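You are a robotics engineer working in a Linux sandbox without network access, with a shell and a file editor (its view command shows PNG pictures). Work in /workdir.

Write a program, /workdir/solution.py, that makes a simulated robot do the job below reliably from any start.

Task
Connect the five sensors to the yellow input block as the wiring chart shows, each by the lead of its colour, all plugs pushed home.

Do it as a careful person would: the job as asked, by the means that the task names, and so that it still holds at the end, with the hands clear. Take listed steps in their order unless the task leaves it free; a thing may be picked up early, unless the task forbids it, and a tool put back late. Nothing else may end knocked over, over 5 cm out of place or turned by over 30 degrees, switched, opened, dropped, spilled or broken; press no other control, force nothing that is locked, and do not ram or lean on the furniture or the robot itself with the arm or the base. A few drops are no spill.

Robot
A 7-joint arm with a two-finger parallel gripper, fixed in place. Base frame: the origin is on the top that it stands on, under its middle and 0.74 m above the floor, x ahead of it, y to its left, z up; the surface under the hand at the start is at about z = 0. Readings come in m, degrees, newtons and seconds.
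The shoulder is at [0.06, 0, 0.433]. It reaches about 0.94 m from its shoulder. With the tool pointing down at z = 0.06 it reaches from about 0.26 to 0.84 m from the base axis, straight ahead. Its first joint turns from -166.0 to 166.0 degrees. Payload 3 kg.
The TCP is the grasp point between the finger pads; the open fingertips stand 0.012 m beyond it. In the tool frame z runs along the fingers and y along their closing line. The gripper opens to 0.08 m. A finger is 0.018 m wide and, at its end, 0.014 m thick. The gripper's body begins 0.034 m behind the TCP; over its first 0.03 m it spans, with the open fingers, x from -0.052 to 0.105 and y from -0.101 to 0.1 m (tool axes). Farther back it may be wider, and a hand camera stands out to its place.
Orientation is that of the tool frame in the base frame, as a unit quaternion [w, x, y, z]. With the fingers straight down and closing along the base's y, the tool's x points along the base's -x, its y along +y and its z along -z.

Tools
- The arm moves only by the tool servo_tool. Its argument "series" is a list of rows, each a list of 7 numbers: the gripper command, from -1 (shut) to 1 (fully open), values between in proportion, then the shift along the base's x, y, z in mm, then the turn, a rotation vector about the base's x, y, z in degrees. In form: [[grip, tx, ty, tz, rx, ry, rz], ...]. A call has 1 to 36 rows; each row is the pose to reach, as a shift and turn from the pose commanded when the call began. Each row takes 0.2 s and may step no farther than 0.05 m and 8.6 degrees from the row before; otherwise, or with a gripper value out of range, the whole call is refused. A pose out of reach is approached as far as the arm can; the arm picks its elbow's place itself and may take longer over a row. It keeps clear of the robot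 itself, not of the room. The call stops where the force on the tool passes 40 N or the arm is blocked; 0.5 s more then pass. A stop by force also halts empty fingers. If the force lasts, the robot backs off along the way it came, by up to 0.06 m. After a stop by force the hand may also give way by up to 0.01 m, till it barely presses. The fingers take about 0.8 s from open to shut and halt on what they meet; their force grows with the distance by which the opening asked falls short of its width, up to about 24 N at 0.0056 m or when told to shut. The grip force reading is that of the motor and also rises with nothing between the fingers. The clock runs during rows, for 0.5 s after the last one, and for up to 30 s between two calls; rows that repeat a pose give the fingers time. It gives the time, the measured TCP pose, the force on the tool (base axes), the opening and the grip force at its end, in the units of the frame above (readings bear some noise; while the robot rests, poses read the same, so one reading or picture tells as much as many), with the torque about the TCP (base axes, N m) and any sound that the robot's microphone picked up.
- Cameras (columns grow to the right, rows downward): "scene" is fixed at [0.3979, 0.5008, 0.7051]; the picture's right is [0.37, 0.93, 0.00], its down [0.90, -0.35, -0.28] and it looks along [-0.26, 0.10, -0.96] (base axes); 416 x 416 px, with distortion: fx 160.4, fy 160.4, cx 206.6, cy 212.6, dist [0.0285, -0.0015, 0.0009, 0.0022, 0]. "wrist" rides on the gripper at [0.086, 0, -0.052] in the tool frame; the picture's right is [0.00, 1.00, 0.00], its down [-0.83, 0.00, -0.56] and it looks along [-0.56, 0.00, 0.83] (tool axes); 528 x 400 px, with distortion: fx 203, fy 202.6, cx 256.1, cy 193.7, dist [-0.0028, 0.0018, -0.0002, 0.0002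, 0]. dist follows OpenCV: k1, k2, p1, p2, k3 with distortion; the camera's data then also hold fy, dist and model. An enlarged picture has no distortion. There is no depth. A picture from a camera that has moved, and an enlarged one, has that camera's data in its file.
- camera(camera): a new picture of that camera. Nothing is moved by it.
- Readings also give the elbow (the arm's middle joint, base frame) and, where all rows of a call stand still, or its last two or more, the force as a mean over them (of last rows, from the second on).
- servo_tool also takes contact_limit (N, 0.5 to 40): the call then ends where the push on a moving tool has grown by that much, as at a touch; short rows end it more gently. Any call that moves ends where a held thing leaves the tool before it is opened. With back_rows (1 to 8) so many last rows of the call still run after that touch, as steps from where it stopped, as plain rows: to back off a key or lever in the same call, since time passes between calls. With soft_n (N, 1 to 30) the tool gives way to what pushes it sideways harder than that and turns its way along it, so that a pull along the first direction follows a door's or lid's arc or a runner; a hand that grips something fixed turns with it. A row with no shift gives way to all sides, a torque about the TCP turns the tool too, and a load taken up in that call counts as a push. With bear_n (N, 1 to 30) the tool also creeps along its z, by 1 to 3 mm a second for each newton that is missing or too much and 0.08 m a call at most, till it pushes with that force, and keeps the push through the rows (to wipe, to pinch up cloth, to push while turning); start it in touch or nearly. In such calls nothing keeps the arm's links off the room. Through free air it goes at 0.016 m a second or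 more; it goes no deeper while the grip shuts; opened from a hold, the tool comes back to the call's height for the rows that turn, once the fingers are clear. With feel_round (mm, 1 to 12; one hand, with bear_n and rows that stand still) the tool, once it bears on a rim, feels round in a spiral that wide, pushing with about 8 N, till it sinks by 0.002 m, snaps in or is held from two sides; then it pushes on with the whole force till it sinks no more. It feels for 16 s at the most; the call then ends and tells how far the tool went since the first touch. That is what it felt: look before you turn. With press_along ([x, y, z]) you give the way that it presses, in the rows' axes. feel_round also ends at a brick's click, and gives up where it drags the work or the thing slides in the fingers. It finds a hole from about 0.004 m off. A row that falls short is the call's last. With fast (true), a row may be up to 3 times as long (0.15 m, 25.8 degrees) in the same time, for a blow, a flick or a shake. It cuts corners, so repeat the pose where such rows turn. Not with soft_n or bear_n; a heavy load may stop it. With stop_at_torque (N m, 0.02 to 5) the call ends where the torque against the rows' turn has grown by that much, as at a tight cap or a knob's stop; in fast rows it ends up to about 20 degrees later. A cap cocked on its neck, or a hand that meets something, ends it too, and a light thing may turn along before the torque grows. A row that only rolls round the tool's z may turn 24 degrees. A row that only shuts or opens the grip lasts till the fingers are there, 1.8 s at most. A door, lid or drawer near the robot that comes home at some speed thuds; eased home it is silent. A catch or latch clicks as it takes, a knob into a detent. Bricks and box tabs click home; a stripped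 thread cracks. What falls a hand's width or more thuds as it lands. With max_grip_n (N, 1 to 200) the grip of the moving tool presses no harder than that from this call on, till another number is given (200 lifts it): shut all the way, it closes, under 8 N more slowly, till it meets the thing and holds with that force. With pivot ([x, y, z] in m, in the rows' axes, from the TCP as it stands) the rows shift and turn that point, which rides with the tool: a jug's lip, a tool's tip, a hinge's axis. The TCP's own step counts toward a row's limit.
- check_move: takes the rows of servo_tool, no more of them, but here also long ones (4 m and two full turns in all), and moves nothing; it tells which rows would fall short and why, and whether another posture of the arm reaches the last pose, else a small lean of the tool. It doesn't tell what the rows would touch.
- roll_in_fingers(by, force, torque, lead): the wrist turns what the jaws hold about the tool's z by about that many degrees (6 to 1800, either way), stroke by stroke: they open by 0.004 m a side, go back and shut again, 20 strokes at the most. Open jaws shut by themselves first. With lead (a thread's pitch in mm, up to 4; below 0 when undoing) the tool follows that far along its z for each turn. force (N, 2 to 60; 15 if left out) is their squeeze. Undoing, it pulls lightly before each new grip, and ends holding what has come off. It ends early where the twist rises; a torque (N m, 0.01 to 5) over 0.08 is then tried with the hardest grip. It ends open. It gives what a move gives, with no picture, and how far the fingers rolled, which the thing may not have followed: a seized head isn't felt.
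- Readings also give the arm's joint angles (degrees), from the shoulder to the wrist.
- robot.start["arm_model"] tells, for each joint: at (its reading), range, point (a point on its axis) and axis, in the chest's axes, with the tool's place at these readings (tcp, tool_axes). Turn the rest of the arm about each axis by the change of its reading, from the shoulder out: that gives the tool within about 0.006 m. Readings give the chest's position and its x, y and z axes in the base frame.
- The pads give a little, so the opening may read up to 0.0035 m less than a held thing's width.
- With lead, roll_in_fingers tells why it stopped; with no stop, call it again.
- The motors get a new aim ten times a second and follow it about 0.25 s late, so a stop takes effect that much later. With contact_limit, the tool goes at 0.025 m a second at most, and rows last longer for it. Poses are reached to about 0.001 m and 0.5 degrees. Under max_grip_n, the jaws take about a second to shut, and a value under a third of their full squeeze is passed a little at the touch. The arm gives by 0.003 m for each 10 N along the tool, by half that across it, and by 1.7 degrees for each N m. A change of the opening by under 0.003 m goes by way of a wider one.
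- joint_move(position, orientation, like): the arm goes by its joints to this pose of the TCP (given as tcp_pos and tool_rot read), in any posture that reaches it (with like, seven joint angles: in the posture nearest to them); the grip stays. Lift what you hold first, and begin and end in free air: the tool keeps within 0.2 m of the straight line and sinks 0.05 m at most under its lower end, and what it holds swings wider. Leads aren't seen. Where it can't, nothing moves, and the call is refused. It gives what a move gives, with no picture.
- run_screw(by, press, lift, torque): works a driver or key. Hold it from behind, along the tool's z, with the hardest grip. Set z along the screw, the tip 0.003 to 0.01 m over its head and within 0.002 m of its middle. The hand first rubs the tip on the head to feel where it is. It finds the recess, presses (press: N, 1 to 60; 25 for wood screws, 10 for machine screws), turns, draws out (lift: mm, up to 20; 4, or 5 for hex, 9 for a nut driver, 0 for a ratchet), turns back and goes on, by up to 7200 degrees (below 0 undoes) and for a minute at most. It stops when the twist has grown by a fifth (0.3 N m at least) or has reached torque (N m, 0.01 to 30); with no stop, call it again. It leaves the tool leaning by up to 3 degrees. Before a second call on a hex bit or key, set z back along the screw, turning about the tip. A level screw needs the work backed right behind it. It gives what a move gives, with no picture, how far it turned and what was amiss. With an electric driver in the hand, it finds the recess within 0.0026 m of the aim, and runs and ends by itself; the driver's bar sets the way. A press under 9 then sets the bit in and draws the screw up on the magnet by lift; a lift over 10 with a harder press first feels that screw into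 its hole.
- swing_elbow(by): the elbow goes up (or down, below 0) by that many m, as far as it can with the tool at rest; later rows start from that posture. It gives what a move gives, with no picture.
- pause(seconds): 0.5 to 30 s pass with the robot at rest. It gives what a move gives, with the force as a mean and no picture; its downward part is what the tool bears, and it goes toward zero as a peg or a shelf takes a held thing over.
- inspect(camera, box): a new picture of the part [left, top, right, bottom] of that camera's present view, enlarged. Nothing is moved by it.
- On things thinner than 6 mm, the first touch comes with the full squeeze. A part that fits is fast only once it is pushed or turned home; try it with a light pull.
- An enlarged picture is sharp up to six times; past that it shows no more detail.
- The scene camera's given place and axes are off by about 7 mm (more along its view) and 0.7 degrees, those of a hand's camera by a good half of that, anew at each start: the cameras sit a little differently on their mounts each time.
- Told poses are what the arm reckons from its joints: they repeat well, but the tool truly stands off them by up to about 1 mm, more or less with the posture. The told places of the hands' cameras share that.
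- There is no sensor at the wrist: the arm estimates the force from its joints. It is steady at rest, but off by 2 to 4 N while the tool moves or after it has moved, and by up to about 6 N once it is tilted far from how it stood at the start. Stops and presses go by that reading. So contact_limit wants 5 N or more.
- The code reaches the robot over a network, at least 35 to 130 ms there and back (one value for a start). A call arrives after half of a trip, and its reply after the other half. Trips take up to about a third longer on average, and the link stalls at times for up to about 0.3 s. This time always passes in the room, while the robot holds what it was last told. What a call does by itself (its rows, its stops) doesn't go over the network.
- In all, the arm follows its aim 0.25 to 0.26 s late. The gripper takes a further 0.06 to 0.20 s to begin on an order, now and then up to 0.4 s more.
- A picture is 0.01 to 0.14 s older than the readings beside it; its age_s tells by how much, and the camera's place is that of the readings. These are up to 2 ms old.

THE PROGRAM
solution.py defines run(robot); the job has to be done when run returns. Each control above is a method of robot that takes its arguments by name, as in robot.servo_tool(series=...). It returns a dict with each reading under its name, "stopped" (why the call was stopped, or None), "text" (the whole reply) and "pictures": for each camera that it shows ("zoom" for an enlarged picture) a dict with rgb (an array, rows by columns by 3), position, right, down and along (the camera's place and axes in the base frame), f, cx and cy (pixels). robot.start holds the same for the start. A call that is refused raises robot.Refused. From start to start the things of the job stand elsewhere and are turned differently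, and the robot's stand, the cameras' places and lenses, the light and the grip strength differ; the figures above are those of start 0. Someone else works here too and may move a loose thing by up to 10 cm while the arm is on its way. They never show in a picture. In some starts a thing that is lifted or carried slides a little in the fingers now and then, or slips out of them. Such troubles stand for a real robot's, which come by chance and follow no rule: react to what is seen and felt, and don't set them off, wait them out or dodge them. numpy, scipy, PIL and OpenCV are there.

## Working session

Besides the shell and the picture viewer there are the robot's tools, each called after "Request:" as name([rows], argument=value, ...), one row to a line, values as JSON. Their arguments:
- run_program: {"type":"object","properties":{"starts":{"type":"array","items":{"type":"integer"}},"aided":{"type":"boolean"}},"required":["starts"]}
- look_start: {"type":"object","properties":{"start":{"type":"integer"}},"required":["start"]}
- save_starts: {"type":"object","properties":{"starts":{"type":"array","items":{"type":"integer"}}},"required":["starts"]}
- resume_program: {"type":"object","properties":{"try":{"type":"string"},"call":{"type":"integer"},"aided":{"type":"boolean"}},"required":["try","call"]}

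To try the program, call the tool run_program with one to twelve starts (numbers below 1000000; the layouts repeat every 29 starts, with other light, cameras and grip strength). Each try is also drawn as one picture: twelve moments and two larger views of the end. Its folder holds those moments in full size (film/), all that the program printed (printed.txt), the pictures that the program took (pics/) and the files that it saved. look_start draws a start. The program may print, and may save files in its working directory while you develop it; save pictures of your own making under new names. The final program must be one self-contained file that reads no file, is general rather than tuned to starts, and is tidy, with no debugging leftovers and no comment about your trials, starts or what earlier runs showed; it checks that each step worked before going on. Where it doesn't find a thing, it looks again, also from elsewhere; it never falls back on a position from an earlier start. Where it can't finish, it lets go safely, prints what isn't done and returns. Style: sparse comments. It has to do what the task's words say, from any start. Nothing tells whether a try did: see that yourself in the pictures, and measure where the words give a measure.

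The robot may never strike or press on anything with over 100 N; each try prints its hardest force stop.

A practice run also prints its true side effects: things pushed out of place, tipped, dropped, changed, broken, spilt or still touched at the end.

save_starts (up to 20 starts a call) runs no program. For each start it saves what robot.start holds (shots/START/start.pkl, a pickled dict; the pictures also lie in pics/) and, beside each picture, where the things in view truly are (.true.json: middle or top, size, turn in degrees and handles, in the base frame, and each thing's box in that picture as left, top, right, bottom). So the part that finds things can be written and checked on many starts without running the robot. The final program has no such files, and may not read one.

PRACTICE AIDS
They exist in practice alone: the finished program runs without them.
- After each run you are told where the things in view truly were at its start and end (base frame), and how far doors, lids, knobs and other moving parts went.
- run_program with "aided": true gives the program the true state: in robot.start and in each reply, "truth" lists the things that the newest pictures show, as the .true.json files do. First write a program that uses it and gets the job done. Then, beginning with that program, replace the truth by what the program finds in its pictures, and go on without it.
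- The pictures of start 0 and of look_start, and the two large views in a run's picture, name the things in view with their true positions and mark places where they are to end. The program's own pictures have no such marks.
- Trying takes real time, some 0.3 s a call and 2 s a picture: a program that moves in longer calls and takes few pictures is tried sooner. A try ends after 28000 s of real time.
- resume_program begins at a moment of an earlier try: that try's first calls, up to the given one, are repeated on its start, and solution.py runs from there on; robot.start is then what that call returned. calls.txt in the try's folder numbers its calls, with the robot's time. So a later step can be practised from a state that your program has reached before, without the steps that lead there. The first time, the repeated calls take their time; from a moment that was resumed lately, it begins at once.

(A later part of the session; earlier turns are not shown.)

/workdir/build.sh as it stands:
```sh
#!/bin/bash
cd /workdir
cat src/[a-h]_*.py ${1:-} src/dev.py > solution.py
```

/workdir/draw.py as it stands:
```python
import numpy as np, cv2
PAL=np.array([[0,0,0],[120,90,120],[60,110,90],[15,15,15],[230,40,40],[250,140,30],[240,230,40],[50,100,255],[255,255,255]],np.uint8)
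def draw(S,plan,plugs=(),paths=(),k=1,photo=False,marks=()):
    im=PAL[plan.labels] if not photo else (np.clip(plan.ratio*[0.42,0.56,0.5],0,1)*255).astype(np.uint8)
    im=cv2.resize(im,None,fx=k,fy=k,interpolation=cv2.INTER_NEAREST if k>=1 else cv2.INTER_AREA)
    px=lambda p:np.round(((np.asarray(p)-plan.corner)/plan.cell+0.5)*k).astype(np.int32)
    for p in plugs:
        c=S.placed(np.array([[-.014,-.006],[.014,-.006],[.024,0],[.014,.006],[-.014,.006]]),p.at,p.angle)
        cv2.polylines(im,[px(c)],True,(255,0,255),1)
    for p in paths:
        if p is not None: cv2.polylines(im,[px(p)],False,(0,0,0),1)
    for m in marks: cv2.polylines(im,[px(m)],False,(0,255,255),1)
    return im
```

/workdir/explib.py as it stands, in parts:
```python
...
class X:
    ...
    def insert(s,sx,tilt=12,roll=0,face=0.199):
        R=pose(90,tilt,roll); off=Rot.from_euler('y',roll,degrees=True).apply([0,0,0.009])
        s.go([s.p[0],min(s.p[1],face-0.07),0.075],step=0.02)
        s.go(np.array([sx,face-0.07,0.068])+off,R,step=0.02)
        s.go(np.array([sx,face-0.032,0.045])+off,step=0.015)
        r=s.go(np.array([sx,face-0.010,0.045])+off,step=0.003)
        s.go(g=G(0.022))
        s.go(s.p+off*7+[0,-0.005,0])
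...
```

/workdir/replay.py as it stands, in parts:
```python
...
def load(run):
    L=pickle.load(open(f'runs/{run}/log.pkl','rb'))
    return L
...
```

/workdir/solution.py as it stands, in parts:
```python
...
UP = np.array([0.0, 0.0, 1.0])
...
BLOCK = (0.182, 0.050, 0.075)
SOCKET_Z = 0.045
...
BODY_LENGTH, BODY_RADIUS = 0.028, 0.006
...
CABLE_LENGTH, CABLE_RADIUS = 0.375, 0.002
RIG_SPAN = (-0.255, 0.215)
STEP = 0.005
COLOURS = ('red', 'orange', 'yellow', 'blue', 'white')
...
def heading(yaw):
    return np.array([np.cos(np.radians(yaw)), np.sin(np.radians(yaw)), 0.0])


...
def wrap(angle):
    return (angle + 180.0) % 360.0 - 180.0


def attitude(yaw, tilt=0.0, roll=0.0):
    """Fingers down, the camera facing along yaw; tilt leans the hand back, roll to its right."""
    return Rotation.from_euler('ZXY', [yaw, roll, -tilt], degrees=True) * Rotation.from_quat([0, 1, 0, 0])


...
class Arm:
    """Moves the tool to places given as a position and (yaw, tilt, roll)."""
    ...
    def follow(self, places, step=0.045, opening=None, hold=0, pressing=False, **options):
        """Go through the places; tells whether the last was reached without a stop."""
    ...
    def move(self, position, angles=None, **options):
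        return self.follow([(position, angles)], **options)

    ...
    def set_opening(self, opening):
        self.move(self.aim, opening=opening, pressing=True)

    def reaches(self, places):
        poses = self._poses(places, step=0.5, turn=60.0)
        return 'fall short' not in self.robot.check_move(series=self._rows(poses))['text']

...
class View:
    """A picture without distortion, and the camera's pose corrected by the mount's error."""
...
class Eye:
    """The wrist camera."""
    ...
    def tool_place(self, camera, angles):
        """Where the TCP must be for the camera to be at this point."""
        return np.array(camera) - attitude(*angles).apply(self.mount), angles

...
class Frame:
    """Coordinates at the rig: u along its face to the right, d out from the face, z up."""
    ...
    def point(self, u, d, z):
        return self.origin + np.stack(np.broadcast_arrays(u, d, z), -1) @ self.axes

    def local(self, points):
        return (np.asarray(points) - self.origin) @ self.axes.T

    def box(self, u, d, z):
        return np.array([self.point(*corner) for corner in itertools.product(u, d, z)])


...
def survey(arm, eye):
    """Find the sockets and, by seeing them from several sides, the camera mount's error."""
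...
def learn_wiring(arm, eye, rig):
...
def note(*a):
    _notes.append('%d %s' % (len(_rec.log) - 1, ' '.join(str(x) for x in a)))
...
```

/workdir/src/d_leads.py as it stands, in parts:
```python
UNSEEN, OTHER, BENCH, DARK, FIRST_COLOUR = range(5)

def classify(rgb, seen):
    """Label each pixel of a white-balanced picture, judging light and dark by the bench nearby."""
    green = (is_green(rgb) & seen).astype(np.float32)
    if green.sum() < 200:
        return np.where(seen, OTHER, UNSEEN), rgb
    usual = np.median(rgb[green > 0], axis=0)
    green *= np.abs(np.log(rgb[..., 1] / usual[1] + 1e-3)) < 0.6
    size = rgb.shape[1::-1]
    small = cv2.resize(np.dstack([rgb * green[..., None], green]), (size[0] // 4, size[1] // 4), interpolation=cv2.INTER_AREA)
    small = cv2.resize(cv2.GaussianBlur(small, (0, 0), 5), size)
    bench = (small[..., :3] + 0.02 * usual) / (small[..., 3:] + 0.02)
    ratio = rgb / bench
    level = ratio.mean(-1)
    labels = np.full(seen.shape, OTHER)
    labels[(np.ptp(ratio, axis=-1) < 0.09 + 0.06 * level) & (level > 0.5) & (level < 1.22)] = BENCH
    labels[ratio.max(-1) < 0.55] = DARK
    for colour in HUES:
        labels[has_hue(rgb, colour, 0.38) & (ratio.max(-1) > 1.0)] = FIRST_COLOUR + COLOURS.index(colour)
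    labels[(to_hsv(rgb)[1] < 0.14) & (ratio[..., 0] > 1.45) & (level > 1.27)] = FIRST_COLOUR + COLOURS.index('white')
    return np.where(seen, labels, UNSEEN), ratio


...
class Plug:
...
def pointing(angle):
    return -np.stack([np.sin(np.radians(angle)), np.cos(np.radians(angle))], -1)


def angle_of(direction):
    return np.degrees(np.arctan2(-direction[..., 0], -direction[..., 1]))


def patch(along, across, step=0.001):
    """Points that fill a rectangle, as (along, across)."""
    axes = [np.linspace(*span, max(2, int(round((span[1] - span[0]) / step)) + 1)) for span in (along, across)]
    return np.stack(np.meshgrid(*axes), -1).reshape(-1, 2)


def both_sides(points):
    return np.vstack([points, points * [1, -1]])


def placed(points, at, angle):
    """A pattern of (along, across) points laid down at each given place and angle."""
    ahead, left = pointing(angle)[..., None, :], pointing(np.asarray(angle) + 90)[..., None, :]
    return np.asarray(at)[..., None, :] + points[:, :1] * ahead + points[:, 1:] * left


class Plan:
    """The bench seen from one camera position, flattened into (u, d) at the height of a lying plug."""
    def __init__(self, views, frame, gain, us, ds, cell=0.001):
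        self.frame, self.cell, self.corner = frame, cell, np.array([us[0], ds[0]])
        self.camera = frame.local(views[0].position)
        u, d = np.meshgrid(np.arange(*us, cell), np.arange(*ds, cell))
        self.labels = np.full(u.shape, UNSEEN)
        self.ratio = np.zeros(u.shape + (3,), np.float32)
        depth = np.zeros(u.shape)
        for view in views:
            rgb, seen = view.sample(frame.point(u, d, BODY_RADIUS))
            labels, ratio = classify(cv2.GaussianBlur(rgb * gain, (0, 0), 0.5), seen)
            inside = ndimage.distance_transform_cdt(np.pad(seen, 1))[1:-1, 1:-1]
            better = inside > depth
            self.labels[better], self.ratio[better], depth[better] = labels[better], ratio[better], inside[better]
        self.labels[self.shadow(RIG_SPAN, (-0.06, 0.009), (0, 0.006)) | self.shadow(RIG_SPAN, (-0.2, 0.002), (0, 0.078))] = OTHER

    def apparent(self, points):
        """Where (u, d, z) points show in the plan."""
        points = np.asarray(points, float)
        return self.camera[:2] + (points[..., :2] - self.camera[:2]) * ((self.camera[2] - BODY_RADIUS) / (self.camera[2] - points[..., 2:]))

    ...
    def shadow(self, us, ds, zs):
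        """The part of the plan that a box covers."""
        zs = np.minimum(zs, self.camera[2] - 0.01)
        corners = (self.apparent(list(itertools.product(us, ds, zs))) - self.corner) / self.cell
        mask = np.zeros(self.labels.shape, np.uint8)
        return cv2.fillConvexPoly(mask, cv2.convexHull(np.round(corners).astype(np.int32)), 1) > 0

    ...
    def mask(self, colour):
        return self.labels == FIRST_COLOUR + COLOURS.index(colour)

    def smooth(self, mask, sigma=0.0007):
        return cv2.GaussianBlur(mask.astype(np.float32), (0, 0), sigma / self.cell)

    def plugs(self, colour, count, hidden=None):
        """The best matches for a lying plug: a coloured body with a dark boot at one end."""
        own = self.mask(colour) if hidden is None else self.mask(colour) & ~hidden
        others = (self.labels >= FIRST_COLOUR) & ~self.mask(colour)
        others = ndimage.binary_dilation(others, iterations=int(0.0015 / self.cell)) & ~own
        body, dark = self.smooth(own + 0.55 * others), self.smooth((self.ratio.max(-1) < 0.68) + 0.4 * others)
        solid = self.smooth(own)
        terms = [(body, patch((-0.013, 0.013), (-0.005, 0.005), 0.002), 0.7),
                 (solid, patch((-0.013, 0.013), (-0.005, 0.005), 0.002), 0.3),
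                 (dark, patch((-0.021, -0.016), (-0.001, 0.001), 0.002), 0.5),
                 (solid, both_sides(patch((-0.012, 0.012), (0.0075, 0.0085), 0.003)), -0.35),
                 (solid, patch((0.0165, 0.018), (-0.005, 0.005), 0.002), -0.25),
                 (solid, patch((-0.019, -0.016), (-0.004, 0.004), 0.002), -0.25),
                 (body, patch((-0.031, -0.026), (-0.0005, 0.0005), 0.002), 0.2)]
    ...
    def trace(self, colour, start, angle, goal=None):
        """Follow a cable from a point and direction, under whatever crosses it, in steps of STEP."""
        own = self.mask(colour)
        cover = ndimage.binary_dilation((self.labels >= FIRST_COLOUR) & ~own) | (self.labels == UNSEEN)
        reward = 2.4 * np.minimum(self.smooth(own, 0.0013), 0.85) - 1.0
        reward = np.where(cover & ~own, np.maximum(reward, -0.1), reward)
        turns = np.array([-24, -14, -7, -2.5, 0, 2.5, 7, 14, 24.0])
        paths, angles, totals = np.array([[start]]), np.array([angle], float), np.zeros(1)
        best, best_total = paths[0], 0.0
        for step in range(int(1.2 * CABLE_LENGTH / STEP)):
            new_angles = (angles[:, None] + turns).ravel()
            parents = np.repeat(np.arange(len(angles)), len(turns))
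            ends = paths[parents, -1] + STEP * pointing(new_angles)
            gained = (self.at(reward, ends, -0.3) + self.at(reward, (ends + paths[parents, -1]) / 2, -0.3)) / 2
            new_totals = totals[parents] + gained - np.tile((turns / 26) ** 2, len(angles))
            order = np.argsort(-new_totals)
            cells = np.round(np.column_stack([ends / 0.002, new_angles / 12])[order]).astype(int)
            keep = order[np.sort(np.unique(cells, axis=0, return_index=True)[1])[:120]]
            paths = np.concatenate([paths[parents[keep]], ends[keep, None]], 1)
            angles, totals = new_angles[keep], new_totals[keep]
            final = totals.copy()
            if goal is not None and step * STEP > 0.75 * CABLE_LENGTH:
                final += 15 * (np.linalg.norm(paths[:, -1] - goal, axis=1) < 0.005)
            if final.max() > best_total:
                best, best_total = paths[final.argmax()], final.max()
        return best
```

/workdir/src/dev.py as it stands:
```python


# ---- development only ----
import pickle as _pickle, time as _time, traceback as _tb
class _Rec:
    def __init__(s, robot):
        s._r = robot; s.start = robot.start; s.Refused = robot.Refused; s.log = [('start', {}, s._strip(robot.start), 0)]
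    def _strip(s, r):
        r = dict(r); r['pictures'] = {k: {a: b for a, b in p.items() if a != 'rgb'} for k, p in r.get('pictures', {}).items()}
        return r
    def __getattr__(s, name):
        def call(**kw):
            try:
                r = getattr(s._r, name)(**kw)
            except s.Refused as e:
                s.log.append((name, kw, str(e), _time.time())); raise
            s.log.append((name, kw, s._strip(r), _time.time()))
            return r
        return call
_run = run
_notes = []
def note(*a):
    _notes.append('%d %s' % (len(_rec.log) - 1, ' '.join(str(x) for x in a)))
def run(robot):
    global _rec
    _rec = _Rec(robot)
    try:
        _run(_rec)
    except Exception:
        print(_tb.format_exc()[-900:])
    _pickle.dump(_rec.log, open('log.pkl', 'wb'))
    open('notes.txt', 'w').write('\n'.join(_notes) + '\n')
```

View /workdir/tmp/a.png

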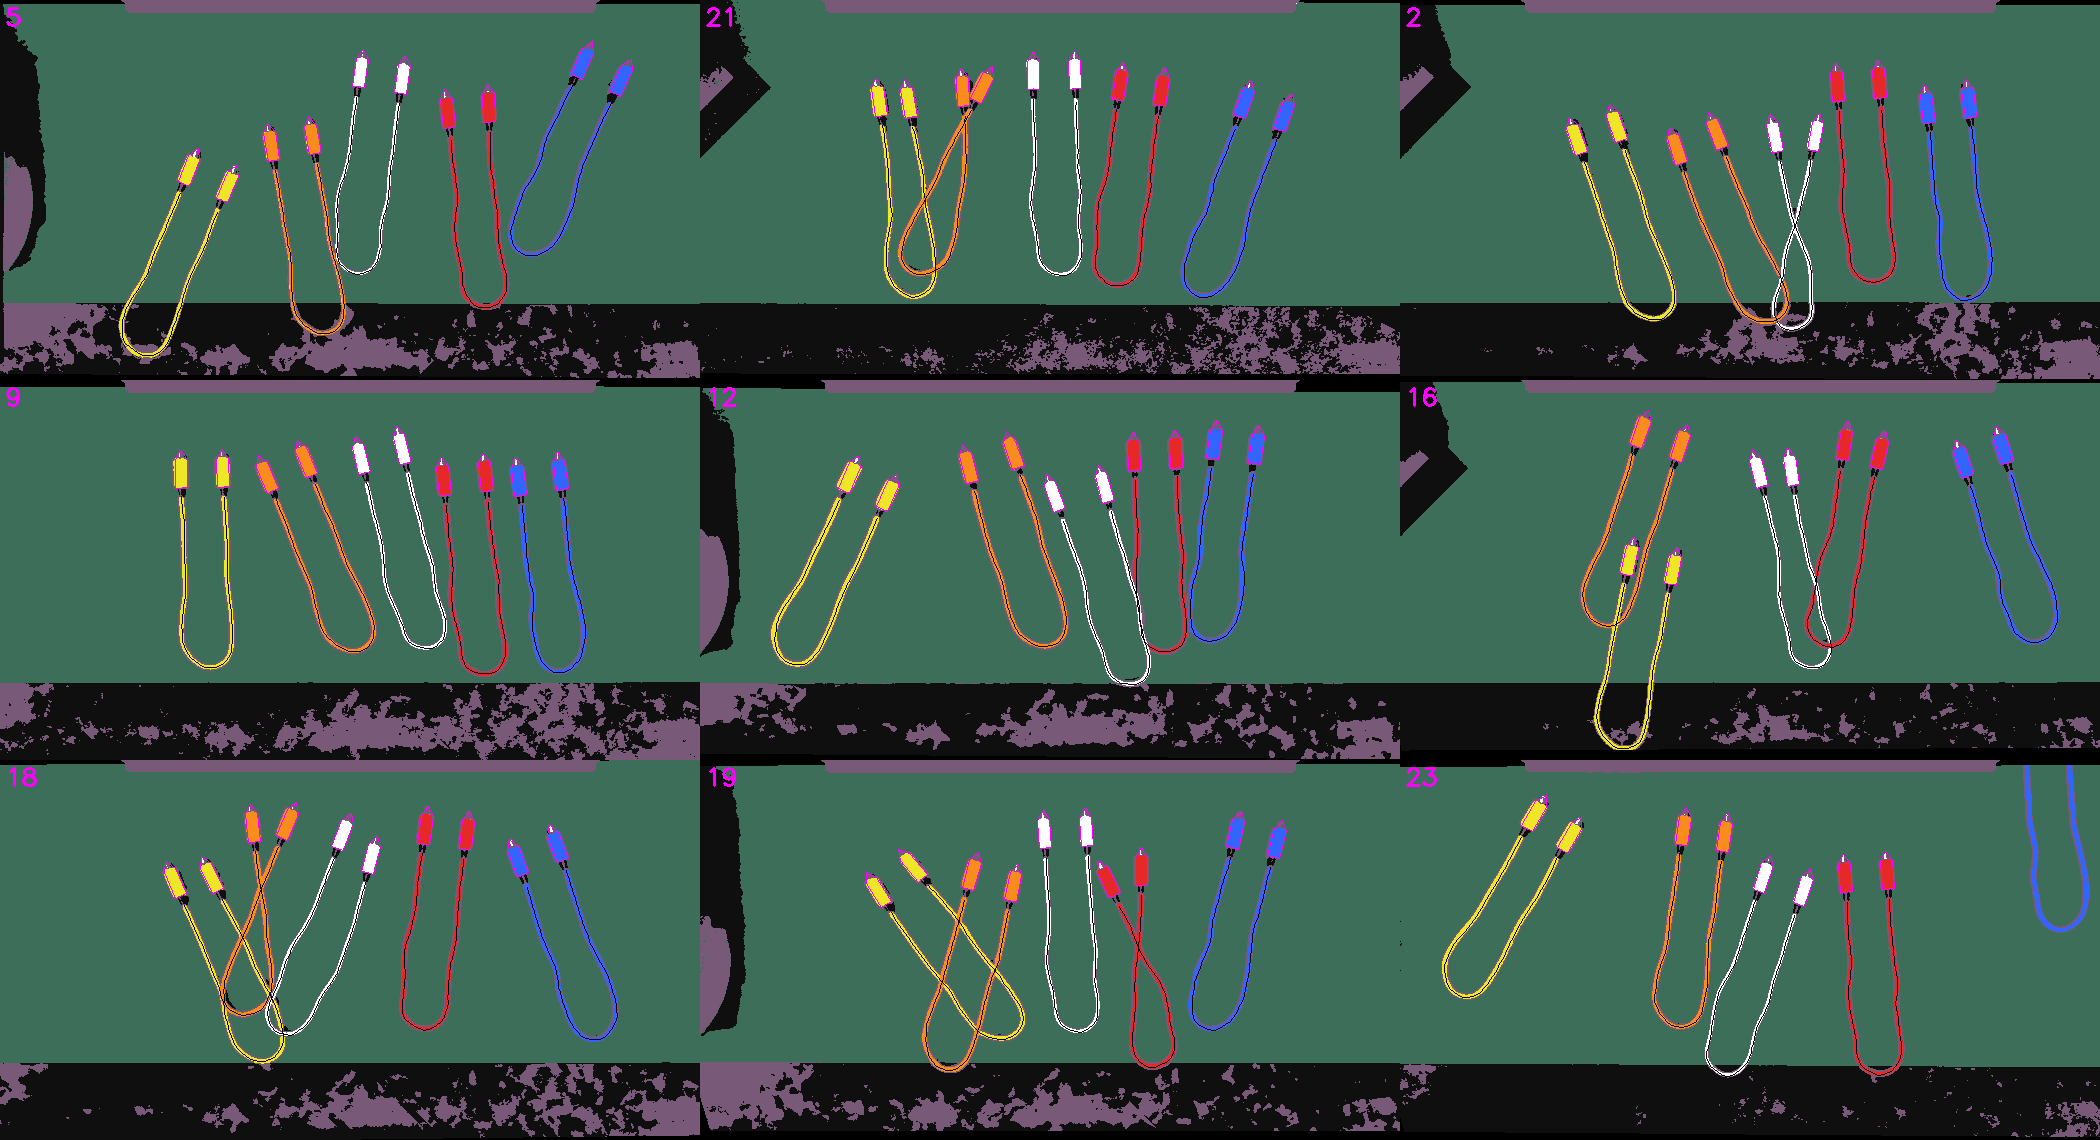

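```bash
cd /workdir && python3 - <<'E'
s=open('src/d_leads.py').read()
s=s.replace("""    labels[(np.ptp(ratio, axis=-1) < 0.09 + 0.06 * level) & (level > 0.5) & (level < 1.22)] = BENCH
    labels[ratio.max(-1) < 0.55] = DARK
""","""    labels[(np.ptp(ratio, axis=-1) < 0.02 + 0.14 * level) & (level > 0.36) & (level < 1.22)] = BENCH
""").replace("UNSEEN, OTHER, BENCH, DARK, FIRST_COLOUR = range(5)","UNSEEN, OTHER, BENCH, FIRST_COLOUR = range(4)")
s=s.replace("""        self.labels[self.shadow(RIG_SPAN, (-0.06, 0.009), (0, 0.006)) | self.shadow(RIG_SPAN, (-0.2, 0.002), (0, 0.078))] = OTHER
""","""        self.raw = self.labels.copy()
        self.labels[self.shadow(RIG_SPAN, (-0.06, 0.009), (0, 0.006)) | self.shadow(RIG_SPAN, (-0.2, 0.002), (0, 0.078))] = OTHER
        share = (self.labels == BENCH).sum(1) / np.maximum((self.labels != UNSEEN).sum(1), 1)
        self.edge = d[np.flatnonzero(np.append(True, share[1:] > 0.15))[-1], 0]
        leads = ndimage.binary_dilation(self.labels >= FIRST_COLOUR)
        things = ndimage.binary_opening((self.labels != BENCH) & (d < self.edge - 0.003), np.ones((2, 2)))
        self.room = (ndimage.distance_transform_edt(~(leads | things | (self.labels == UNSEEN))) * cell).astype(np.float32)
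""")
s=s.replace("""    def smooth(self,""","""    def others(self, colour):
        \"\"\"The other leads, without the false tints at this one's rim.\"\"\"
        others = (self.labels >= FIRST_COLOUR) & ~self.mask(colour)
        return ndimage.binary_opening(others, np.ones((int(round(0.002 / self.cell)),) * 2))

    def seated(self, u, colour):
        \"\"\"Whether a plug of this colour stands in the socket at u.\"\"\"
        own = self.smooth(self.raw == FIRST_COLOUR + COLOURS.index(colour))
        dark = self.smooth((self.ratio.max(-1) < 0.68) & (self.raw != BENCH))

        def share(image, ds):
            return self.at(image, self.apparent([(u, d, SOCKET_Z + 0.002) for d in ds])).mean()

        return any(share(own, np.arange(0.008, 0.025, 0.002) + gap) > 0.6
                   and share(dark, np.arange(0.031, 0.0355, 0.001) + gap) > 0.5 for gap in (-0.002, 0, 0.002, 0.004))

    def smooth(self,""")
s=s.replace("""        others = (self.labels >= FIRST_COLOUR) & ~self.mask(colour)
        others = ndimage.binary_dilation(others, iterations=int(0.0015 / self.cell)) & ~own
""","""        others = ndimage.binary_dilation(self.others(colour), iterations=int(0.0015 / self.cell)) & ~own
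""")
s=s.replace("cover = ndimage.binary_dilation((self.labels >= FIRST_COLOUR) & ~own) | (self.labels == UNSEEN)","cover = ndimage.binary_dilation(self.others(colour), iterations=2) | (self.labels == UNSEEN)")
open('src/d_leads.py','w').write(s)
s=open('draw.py').read()
s=s.replace("[60,110,90],[15,15,15],","[60,110,90],")
open('draw.py','w').write(s)
E
cat > src/e_grasp.py <<'E'
FINGER_WIDTH, FINGER_THICKNESS, FINGER_TIP = 0.018, 0.014, 0.012
HAND = np.vstack([np.insert(patch((-0.052, 0.052), (-0.101, 0.101), 0.013), 2, -0.034, axis=1),
                  np.insert(patch((0.06, 0.107), (-0.025, 0.025), 0.013), 2, -0.034, axis=1)])


@dataclass
class Grasp:
    at: np.ndarray  # (u, d) between the pads
    angle: float
    opening: float
    merit: float
    tilt: float = 0.0
    shift: float = 0.0  # on a plug: how far ahead of the body's middle
    index: int = 0  # on a cable: which point of its path

    def tcp(self):
        """(u, d, z) of the TCP with the fingertips just above the bench."""
        tilt = np.radians(self.tilt)
        z = 0.001 + FINGER_TIP * np.cos(tilt) + FINGER_WIDTH / 2 * np.sin(tilt)
        return np.array([*(self.at - pointing(self.angle) * (z - BODY_RADIUS) * np.tan(tilt)), z])


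def hand_is_clear(tcp, angle, tilt, plugged):
    """Whether the hand's body stays off the rig, the plugs in it (at these u) and what stands behind."""
    ahead, left, up = attitude(0, tilt).apply(HAND).T
    u, d = placed(np.column_stack([ahead, left]), tcp[:2], angle).T
    z = tcp[2] + up
    hits = (d < -0.17) | ((d < -0.07) & (np.abs(u) < 0.25))
    hits |= (u > RIG_SPAN[0] - 0.002) & (u < RIG_SPAN[1] + 0.002) & (d < 0.005) & (z < BLOCK[2] + 0.006)
    for socket in plugged:
        hits |= (np.abs(u - socket) < 0.016) & (d < 0.044) & (z < SOCKET_Z + BODY_RADIUS + 0.004)
    return not hits.any()


def finger_room(plan, at, angle, opening):
    """The least distance from either finger's footprint to anything on the bench."""
    footprints = both_sides(patch((-FINGER_WIDTH / 2, FINGER_WIDTH / 2), (opening / 2, opening / 2 + FINGER_THICKNESS), 0.0015))
    return plan.at(plan.room, placed(footprints, at, angle)).min(-1)


def is_covered(plan, plug):
    """Whether a cable lies across the plug, where it would be caught between the fingers."""
    outline = placed(patch((-0.028, 0.022), (-0.0075, 0.0075)), plug.at, plug.angle)
    beside = placed(both_sides(patch((-0.022, 0.016), (0.0095, 0.0105))), plug.at, plug.angle)
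    own = plan.at(plan.smooth(plan.mask(plug.colour)), beside).reshape(2, -1) > 0.5
    return (plan.at(plan.others(plug.colour), outline) > 0.5).sum() > 6 or own.sum(1).min() > 2


def plug_grasps(plan, plug, plugged):
    """Ways to take a plug by its body, best first."""
    if is_covered(plan, plug):
        return []
    grasps = []
    for shift, turn in itertools.product((0, -0.004, 0.002, -0.008), (0, 12, -12, 24, -24)):
        angle, middle = plug.angle + turn, plug.at + plug.ahead * shift
        options = []
        for opening in (0.028, 0.024, 0.021, 0.018):
            ats = middle + np.array([0, 0.001, -0.001, 0.002, -0.002])[:, None] * pointing(angle + 90)
            rooms = np.minimum(finger_room(plan, ats, np.full(5, angle), opening), 0.004) - np.arange(5) * 5e-5
            options.append((rooms.max() - opening / 200, opening, ats[rooms.argmax()], rooms.max()))
        _, opening, at, room = max(options, key=lambda option: option[:2])
        if room < 0.0009:
            continue
        for tilt in (0, 15):
            merit = room * 1000 - abs(shift) * 200 - abs(turn) / 12 - tilt / 15
            grasp = Grasp(at, angle, opening, merit, tilt, shift)
            if hand_is_clear(grasp.tcp(), angle, tilt, plugged):
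                grasps.append(grasp)
                break
    return sorted(grasps, key=lambda grasp: -grasp.merit)


def cable_grasps(plan, colour, path, plugged):
    """Ways to take a cable alone, at any point of its path and from either side."""
    others, own = plan.others(colour), plan.mask(colour)
    grasps = []
    for index in range(2, len(path) - 2):
        at, angle = path[index - 1:index + 2].mean(0), angle_of(path[index - 2] - path[index + 2])
        if at[1] > plan.edge + 0.008:
            continue
        room, opening = max((min(finger_room(plan, at, angle, w), 0.003) - w / 100, w) for w in (0.016, 0.013, 0.0105))
        between = placed(patch((-0.012, 0.012), (-opening / 2, opening / 2)), at, angle)
        area = plan.at(own, between).sum()
        if room < 0.0008 or plan.at(others, between).sum() > 3 or not 55 < area < 160:
            continue
        for side in (angle, angle + 180):
            grasp = Grasp(at, wrap(side), opening, room * 1000 - abs(wrap(side)) / 180, index=index)
            if hand_is_clear(grasp.tcp(), side, 0, plugged):
                grasps.append(grasp)
    return grasps


def trailed(path, lead_to):
    """Where a chain of points ends up when its last one is drawn straight to each of these places."""
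    gaps = np.linalg.norm(np.diff(path, axis=0), axis=1)
    chain = np.repeat(path[None], len(lead_to), 0)
    for share in np.linspace(0.1, 1, 10):
        chain[:, -1] = path[-1] + (lead_to - path[-1]) * share
        for k in range(len(path) - 2, -1, -1):
            link = chain[:, k] - chain[:, k + 1]
            chain[:, k] = chain[:, k + 1] + link * gaps[k] / (np.linalg.norm(link, axis=1, keepdims=True) + 1e-9)
    return chain


def total_turn(path):
    """How far a path turns to the left in all, in degrees."""
    return wrap(np.diff(angle_of(np.diff(path, axis=0)))).sum() if len(path) > 2 else 0.0


E
cat > src/f_job.py <<'E'
@dataclass
class Lead:
    colour: str
    sockets: tuple  # the sensor's and the input's
    seated: list
    loose: list = field(default_factory=list)

    @property
    def open(self):
        return [socket for socket in self.sockets if socket not in self.seated]


class Job:
    def __init__(self, arm):
        self.arm, self.eye = arm, Eye(arm)
        self.rig = survey(arm, self.eye)
        self.frame = self.rig.frame
        self.wiring = learn_wiring(arm, self.eye, self.rig)
        self.us = self.frame.local(self.rig.sockets)[:, 0]
        self.leads, self.plan, self.plugged = {}, None, []
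        self.pulls = dict.fromkeys(COLOURS, 0)
        self.setbacks = dict.fromkeys(COLOURS, 0)
        self.random = np.random.default_rng(0)

    def place(self, u, d, z, angle=0.0, tilt=0.0, roll=0.0):
        return self.frame.point(u, d, z), (self.frame.yaw + angle, tilt, roll)

    def rise(self, z):
        """The place straight above the tool, at least this high."""
        return np.array([*self.arm.aim[:2], max(z, self.arm.aim[2])]), None

    def look(self):
        """Find all leads from above."""
        frame, arm = self.frame, self.arm
        above = self.eye.tool_place(frame.point(0, 0.18, 0.385), (frame.yaw, -20, 0))
        arm.follow([self.rise(0.11), above], opening=0.02, hold=1)
        views = [self.eye.look(frame.box(us, ds, (0,)))
                 for us in ((-0.40, 0.02), (-0.02, 0.40)) for ds in ((-0.09, 0.19), (0.15, 0.42))]
        plan = self.plan = Plan(views, frame, self.eye.gain, (-0.44, 0.46), (-0.12, 0.44))
        self.leads = {colour: Lead(colour, sockets, [k for k in sockets if plan.seated(self.us[k], colour)])
                      for colour, sockets in self.wiring.items()}
        self.plugged = [self.us[k] for lead in self.leads.values() for k in lead.seated]
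        for lead in self.leads.values():
            hidden = np.zeros(plan.labels.shape, bool)
            for k in lead.seated:
                hidden |= plan.shadow(self.us[k] + np.array([-0.008, 0.008]), (0, 0.032), (0.038, 0.052))
            lead.loose = plan.plugs(lead.colour, len(lead.open), hidden)
            ends = [plug.tail for plug in lead.loose] + [plan.apparent((self.us[k], 0.038, SOCKET_Z)) for k in lead.seated]
            for number, plug in enumerate(lead.loose):
                plug.path = plan.trace(lead.colour, plug.tail, plug.angle + 180, ends[1 - number] if len(ends) > 1 else None)
        note('look', [(l.colour[0], l.seated, [(*np.round(p.at * 1000).astype(int).tolist(), round(p.angle)) for p in l.loose]) for l in self.leads.values() if l.open])

    def span(self, colour):
        return np.ptp(self.us[list(self.wiring[colour])])

    def queue(self):
        """Unfinished leads in the order of work: a begun one, the shortest reach, then the flattest loops."""
        shortest = min(COLOURS, key=self.span)
        return sorted((lead for lead in self.leads.values() if lead.open),
                      key=lambda lead: (self.setbacks[lead.colour] // 5, not lead.seated, lead.colour != shortest,
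                                        -self.span(lead.colour)))

    def loop_depth(self, colour, u):
        """How far from the rig this lead will lie, within a finger's reach of u, once it is plugged in."""
        half = self.span(colour) / 2
        offset = max(abs(u - self.us[list(self.wiring[colour])].mean()) - 0.035, 0) / (half + 0.005)
        return (np.sqrt(CABLE_LENGTH ** 2 / 4 - half ** 2) + 0.015) * np.sqrt(max(1 - offset ** 2, 0))

    def lack_of_room(self, lead, earlier):
        """How much farther from the rig a lead's plugs must lie, to stay free while the earlier leads go in."""
        own = 0.06 if lead.colour == min(COLOURS, key=self.span) else 0.135
        return max(min(max([own] + [self.loop_depth(other.colour, plug.at[0]) + 0.03 for other in earlier]),
                       self.plan.edge - 0.09) - plug.at[1] for plug in lead.loose)

    def approach(self, grasp):
        u, d, z = grasp.tcp()
        return [self.place(u, d, 0.075, grasp.angle), self.place(u, d, z + 0.022, grasp.angle, grasp.tilt),
                self.place(u, d, z, grasp.angle, grasp.tilt)]

    def reachable(self, grasps, then=lambda grasp: []):
        """The first of these grasps that the arm can reach, and go on from."""
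        failed = []
        for grasp in grasps:
            if len(failed) == 10:
                break
            if any(np.linalg.norm(grasp.at - f.at) < 0.02 and abs(wrap(grasp.angle - f.angle)) < 10 for f in failed):
                continue
            if self.arm.reaches(self.approach(grasp) + then(grasp)):
                return grasp
            failed.append(grasp)
        return None

    def hover(self, grasp):
        """Go over a grasp and see the spot from close by."""
        position, angles = self.approach(grasp)[0]
        if not self.arm.follow([(position + UP * 0.05, angles), (position, angles)], opening=grasp.opening, hold=1):
            return None
        u, d = grasp.at
        view = self.eye.look(self.frame.point(*placed(patch((-0.05, 0.035), (-0.055, 0.055), 0.1), grasp.at, grasp.angle).T, 0))
        return Plan([view], self.frame, self.eye.gain, (u - 0.07, u + 0.07), (d - 0.07, d + 0.07), 0.0005)

    def close_on(self, grasp, widths):
        """Lower the fingers and shut them; tells whether they hold something of such a width."""
        arm = self.arm
        _, near, down = self.approach(grasp)
        if arm.move(*near, opening=grasp.opening, step=0.025):
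            resting = arm.force[2]
            arm.move(*down, contact_limit=7, pressing=True)
            note('down', round((arm.tcp[2] - down[0][2]) * 1000, 1), 'F', round(arm.force[2] - resting, 1))
            if arm.tcp[2] - down[0][2] < 0.0013 and arm.force[2] - resting < 6:
                arm.set_opening(0)
                note('closed', arm.opening)
                if widths[0] < arm.opening < widths[1]:
                    return True
        self.let_go(grasp.opening)
        return False

    def let_go(self, opening):
        self.arm.set_opening(opening)
        self.arm.follow([self.rise(self.arm.aim[2] + 0.03)], step=0.015)

    def drag(self, lead, grasp, to, turn=0.0, lift=0.013):
        """Take a cable and carry that point of it elsewhere."""
        note('drag', lead.colour, 'index', grasp.index, np.round(grasp.at * 1000), round(grasp.angle), 'to', np.round(to * 1000), 'turn', turn, 'lift', lift)
        close = self.hover(grasp)
        if close is None:
            return False
        between = placed(patch((-0.009, 0.009), (-grasp.opening / 2, grasp.opening / 2)), grasp.at, grasp.angle)
        own = close.at(close.mask(lead.colour), between)
        if own.sum() < 30 or close.at(close.others(lead.colour), between).sum() > 3:
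            note('cable not there', own.sum())
            return False
        grasp.at = grasp.at + pointing(grasp.angle + 90) * ((own @ between / own.sum() - grasp.at) @ pointing(grasp.angle + 90))
        if not self.close_on(grasp, (0.0008, 0.0048)):
            return False
        done = self.arm.follow(self.drag_way(grasp, to, turn, lift), step=0.015)
        self.let_go(0.012)
        return done

    def drag_way(self, grasp, to, turn, lift):
        z = grasp.tcp()[2]
        return [self.place(*grasp.at, z + lift, grasp.angle), self.place(*to, z + lift, grasp.angle + turn),
                self.place(*to, z + 0.013, grasp.angle + turn)]

    def pull_back(self, lead, distance):
        """Draw a whole lead away from the rig by its bend."""
        path = lead.loose[0].path
        back = -sum(plug.ahead for plug in lead.loose) / len(lead.loose) + (0, 0.6)
        back /= np.linalg.norm(back)
        if back[1] < 0.5:
            back = np.array([0.0, 1.0])
        way = back * min(distance / back[1], 0.22)
        grasps = [grasp for grasp in cable_grasps(self.plan, lead.colour, path, self.plugged)
                  if abs(grasp.index * STEP - CABLE_LENGTH / 2) < 0.11]
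        grasps.sort(key=lambda grasp: abs(grasp.index * STEP - CABLE_LENGTH / 2) * 60 - grasp.merit)
        grasp = self.reachable(grasps, lambda grasp: self.drag_way(grasp, grasp.at + way, 0, 0.013))
        return grasp is not None and self.drag(lead, grasp, grasp.at + way)

    def free(self, lead, plug):
        """Move a plug that cannot be taken to an open spot, by its cable."""
        plan, path = self.plan, plug.path
        mine = np.zeros(plan.labels.shape, np.uint8)
        reach = min(len(path), 26)
        outline = np.vstack([plug.at + plug.ahead * 0.022, path[:reach]])
        cv2.polylines(mine, [np.round((outline - plan.corner) / plan.cell).astype(np.int32)], False, 1, 9)
        cv2.line(mine, *np.round((outline[:2] - plan.corner) / plan.cell).astype(int).tolist(), 1, 19)
        room = ndimage.distance_transform_edt((plan.room > 0) | (mine > 0)) * plan.cell
        zone = patch((-0.026, 0.022), (-0.024, 0.024), 0.004)
        over = plan.at(plan.others(lead.colour), path) > 0.5
        options = []
        for grasp in cable_grasps(plan, lead.colour, path, self.plugged):
            length = grasp.index * STEP
            if length > 0.19 or grasp.index % 2:
                continue
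            pinned = is_covered(plan, plug) or over[:grasp.index].any()
            backward = angle_of(path[grasp.index + 2] - path[grasp.index - 2])
            distances, sides, turns = np.array(list(itertools.product(
                np.arange(0.03, 0.16, 0.02), np.arange(-45, 46, 15) if pinned else np.arange(-180, 180, 20),
                (0,) if pinned or length > 0.07 else (0, 30, -30, 60, -60)))).T
            tos = grasp.at + distances[:, None] * pointing(backward + sides)
            # Near the fingers the cable carries the plug along; farther off the plug trails.
            chain = trailed(np.array([plug.at, *path[:grasp.index:4], grasp.at]), tos)
            stiff = 0.0 if pinned else np.clip((0.13 - length) / 0.09, 0.3, 1)
            offset = plug.at - grasp.at
            carried = tos + np.linalg.norm(offset) * pointing(angle_of(offset) + turns)
            ats = stiff * carried + (1 - stiff) * chain[:, 0]
            angles = plug.angle + stiff * turns + (1 - stiff) * wrap(angle_of(chain[:, 0] - chain[:, 1]) - plug.angle)
            merit = np.minimum(plan.at(room, placed(zone, ats, angles)).min(-1), 0.016) * 600
            merit += np.minimum(plan.at(room, placed(zone, ats, angles)), 0.01).mean(-1) * 500
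            merit -= distances * 25 + np.abs(turns) / 40 + length * 45 + np.maximum(np.abs(wrap(angles)) - 80, 0) / 12
            merit -= np.maximum(0.135 - ats[:, 1], 0) * 250 + np.maximum(ats[:, 1] - plan.edge + 0.08, 0) * 400
            radius = np.linalg.norm(self.frame.point(*ats.T, 0)[:, :2], axis=1)
            merit -= (np.maximum(0.31 - radius, 0) + np.maximum(radius - 0.78, 0)) * 250
            merit -= 30 * (tos[:, 1] < 0.1) + 30 * (tos[:, 1] > plan.edge + 0.06)
            for socket in lead.seated:
                anchor = (self.us[socket], 0.05)
                slack = max(CABLE_LENGTH - length - 0.05, np.linalg.norm(grasp.at - anchor))
                merit -= 100 * (np.linalg.norm(tos - anchor, axis=1) > slack)
            if len(lead.loose) == 2:
                outward = np.sign(total_turn(path)) * -pointing(backward - 90)
                merit += np.clip((tos - grasp.at) @ outward, -0.06, 0.04) * -60
            merit += grasp.merit + self.random.normal(0, 0.5 * self.setbacks[lead.colour], len(merit))
            best = merit.argmax()
            options.append((merit[best], grasp, tos[best], turns[best], 0.013 if pinned else 0.02 + length / 3))
        options.sort(key=lambda option: -option[0])
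        moves = {id(option[1]): option[2:] for option in options}
        grasp = self.reachable([option[1] for option in options], lambda grasp: self.drag_way(grasp, *moves[id(grasp)]))
        return grasp is not None and self.drag(lead, grasp, *moves[id(grasp)])

    def pick(self, plug, grasp):
        """Take a plug; gives its middle in the tool's frame, or None."""
        arm = self.arm
        note('pick', plug.colour, np.round(plug.at * 1000), round(plug.angle), grasp)
        close = self.hover(grasp)
        if close is None:
            return None
        seen = [p for p in close.plugs(plug.colour, 2)
                if np.linalg.norm(p.at - plug.at) < 0.009 and abs(wrap(p.angle - plug.angle)) < 15]
        if not seen:
            note('plug not there')
            return None
        left = pointing(plug.angle + 90)
        note('close', np.round((seen[0].at - plug.at) @ np.array([plug.ahead, left]).T * 1000, 1), round(seen[0].angle - plug.angle, 1), round(seen[0].score, 2))
        plug = Plug(plug.colour, plug.at + left * ((seen[0].at - plug.at) @ left), seen[0].angle)
        grasps = [g for g in plug_grasps(close, plug, self.plugged) if abs(wrap(g.angle - grasp.angle)) < 9]
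        if not grasps:
            note('no room from close')
            return None
        grasp = grasps[0]
        if not self.close_on(grasp, (0.0092, 0.0122)):
            return None
        middle = self.frame.point(*(grasp.at - pointing(grasp.angle) * grasp.shift), BODY_RADIUS)
        return arm.rotation.inv().apply(middle - arm.tcp) * (1, 0, 1), grasp

    def before(self, socket, held, gap, tilt, roll, up=0.0):
        """The place at which the held plug's body is this far from home."""
        angles = (self.frame.yaw, tilt, roll)
        middle = self.rig.sockets[socket] + self.frame.axes[1] * (BODY_LENGTH / 2 + gap) + UP * up
        return middle - attitude(*angles).apply(held), angles

    def connect(self, lead, plug, grasp, socket):
        """Carry a plug to its socket and push it home."""
        arm = self.arm
        taken = self.pick(plug, grasp)
        if taken is None:
            return False
        held, grasp = taken
        height = 0.105 if lead.seated else 0.14
        start, target = grasp.tcp(), np.array([self.us[socket], 0.05])
        lifted = start[:2] + (target - start[:2]) * 0.2
        for roll in (0, 12, -12, 22, -22):
            way = [self.place(*start[:2], 0.05, grasp.angle, grasp.tilt), self.place(*lifted, height, grasp.angle * 0.8, grasp.tilt),
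                   self.before(socket, held, 0.035, grasp.tilt, roll, height - 0.06),
                   self.before(socket, held, 0.018, grasp.tilt, roll, 0.03), self.before(socket, held, 0.018, grasp.tilt, roll)]
            if arm.reaches(way + [self.before(socket, held, -0.003, grasp.tilt, roll)]):
                break
        note('carry to', socket, 'roll', roll)
        if arm.follow(way, step=0.025, hold=1) and arm.opening > 0.009 and self.push_home(socket, held, grasp.tilt, roll):
            self.let_go(0.02)
            return True
        if arm.opening > 0.002:
            self.put_back(grasp)
        return False

    def push_home(self, socket, held, tilt, roll):
        arm = self.arm
        home, angles = self.before(socket, held, 0, tilt, roll)
        inward = heading(self.frame.yaw)
        ready = self.before(socket, held, 0.018, tilt, roll)[0]
        miss = ready - arm.tcp
        note('miss', np.round(miss @ self.frame.axes.T * 1000, 1))
        arm.sounds.clear()
        arm.move(home + np.clip(miss, -0.0015, 0.0015) + inward * 0.005, angles, step=0.005, contact_limit=16, pressing=True)
        note('pushed', arm.sounds, np.round((arm.tcp - home) @ self.frame.axes.T * 1000, 1), arm.force, arm.opening)
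        if not any('snap' in sound for sound in arm.sounds) and arm.opening > 0.009:
            self.eye.look(self.rig.sockets[socket] + self.frame.box((-0.02, 0.02), (0, 0.05), (0,)) - self.frame.origin)
            arm.move(arm.aim, hold=3, bear_n=15, feel_round=5, press_along=[float(c) for c in inward], pressing=True)
            note('felt', arm.sounds, np.round((arm.tcp - home) @ self.frame.axes.T * 1000, 1), arm.force, arm.reply['text'][-200:])
        if any('snap' in sound for sound in arm.sounds):
            return True
        arm.move(ready, angles, step=0.006)
        return False

    def put_back(self, grasp):
        u, d, z = grasp.tcp()
        self.arm.follow([self.rise(0.10), self.place(u, d, 0.10, grasp.angle, grasp.tilt),
                         self.place(u, d, z + 0.012, grasp.angle, grasp.tilt)], step=0.025)
        self.let_go(0.02)

    def next_plug(self, lead):
        """The plug to connect next and its socket: first the one whose move opens the lead's bend."""
        if lead.seated or len(lead.loose) < 2:
            plug = lead.loose[0]
            if lead.seated:
                return plug, lead.open[0]
            return plug, lead.sockets[int(total_turn(plug.path) < 0)]
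        left, right = sorted(lead.loose, key=lambda plug: -total_turn(plug.path))
        sensor, inlet = lead.sockets
        return (left, sensor) if left.at[0] - self.us[sensor] > self.us[inlet] - right.at[0] else (right, inlet)

    def step(self):
        """Do the one thing that the bench calls for."""
        queue = self.queue()
        lead = queue[0]
        if not lead.seated:
            for number, other in reversed(list(enumerate(queue))):
                if other.loose and not other.seated and self.pulls[other.colour] < 2:
                    lack = self.lack_of_room(other, queue[:number])
                    if lack > 0:
                        self.pulls[other.colour] += 1
                        if self.pull_back(other, lack + 0.02) or self.arm.aim[2] < 0.2:
                            return
        done = False
        if lead.loose:
            plug, socket = self.next_plug(lead)
            grasp = self.reachable(plug_grasps(self.plan, plug, self.plugged))
            if grasp is not None:
                done = self.connect(lead, plug, grasp, socket)
            else:
                self.free(lead, plug)
        self.setbacks[lead.colour] += not done

    def work(self):
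        for _ in range(40):
            self.look()
            if not self.queue():
                return
            self.step()
            if sum(self.setbacks.values()) > 12:
                break
        self.look()


def run(robot):
    arm = Arm(robot)
    job = Job(arm)
    job.work()
    print('open', [(l.colour, l.open) for l in job.queue()], 'setbacks', job.setbacks)
E
./build.sh; python3 -c "import solution"; cat > tmp/dry.py <<'E'
import sys,time; sys.path.insert(0,'.')
import solution as S, numpy as np, pickle
D=pickle.load(open('tmp/tops.pkl','rb'))
for run,o in D.items():
    f=S.Frame(o['origin'],o['yaw'])
    plan=S.Plan([S.View(p,np.array(p['position']),o['error']) for p in o['pics']],f,o['gain'],(-0.44,0.46),(-0.12,0.44))
    txt='edge %.3f '%plan.edge; t=time.time()
    for c in S.COLOURS:
        ps=sorted(plan.plugs(c,2),key=lambda p:p.at[0])
        for p in ps:
            g=S.plug_grasps(plan,p,[]); txt+=c[0]+('%.1f/%d '%(g[0].merit,g[0].opening*1000) if g else '-- ')
        if len(ps)==2:
            path=plan.trace(c,ps[0].tail,ps[0].angle+180,ps[1].tail); txt+='(%d,%d) '%(S.total_turn(path),len(S.cable_grasps(plan,c,path,[]))//2)
    print(run[9:],txt,round(time.time()-t,1))
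E
python3 tmp/dry.py
```

```text
5 edge 0.303 r4.0/24 r4.0/24 (173,56) o4.0/24 o4.0/24 (183,33) y-- y-- (180,45) b1.2/28 b2.9/28 (180,56) w4.0/24 w4.0/24 (178,47)  1.4
21 edge 0.305 r4.0/24 r4.0/24 (179,54) o-- o-- (-211,11) y-- y-- (182,19) b4.0/28 b4.0/28 (175,71) w4.0/24 w4.0/24 (178,52)  1.4
2 edge 0.302 r4.0/24 r4.0/28 (181,65) o4.0/24 o4.0/24 (187,47) y4.0/28 y4.0/28 (179,63) b4.0/28 b4.0/28 (178,71) w4.0/24 w-- (-199,12)  1.4
9 edge 0.302 r3.2/24 r-- (180,48) o4.0/28 o3.0/28 (181,68) y4.0/28 y4.0/28 (181,71) b-- b4.0/28 (180,70) w3.2/24 w3.0/24 (179,47)  1.4
12 edge 0.302 r4.0/28 r2.8/24 (179,13) o4.0/28 o2.7/28 (186,56) y-- y4.0/28 (186,66) b2.6/24 b3.2/28 (179,39) w-- w2.2/21 (174,44)  1.4
16 edge 0.302 r1.8/24 r1.8/24 (177,38) o0.0/28 o2.1/28 (185,37) y-- y2.0/24 (181,28) b-- b-- (178,68) w2.1/18 w1.4/18 (178,34)  1.4
18 edge 0.302 r3.2/24 r4.0/24 (178,69) o-- o-1.5/24 (-210,1) y2.1/24 y-- (187,25) b-- b-- (178,70) w1.1/24 w3.0/21 (185,47)  1.5
19 edge 0.302 r-- r1.9/21 (-206,32) o4.0/28 o3.9/24 (189,29) y4.0/28 y3.2/28 (193,29) b3.0/28 b4.0/28 (175,66) w4.0/24 w4.0/24 (179,62)  1.4
23 edge 0.306 r-- r-- (178,72) o3.2/28 o4.0/24 (181,54) y-- y-- (183,65) w4.0/24 w4.0/24 (180,55)  1.1
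25 edge 0.300 r1.2/28 r3.0/24 (176,40) o2.4/21 o2.1/24 (179,45) y4.0/28 y4.0/28 (183,70) b-- b-0.5/28 (179,59) w2.4/21 w-- (179,26)  1.3
```

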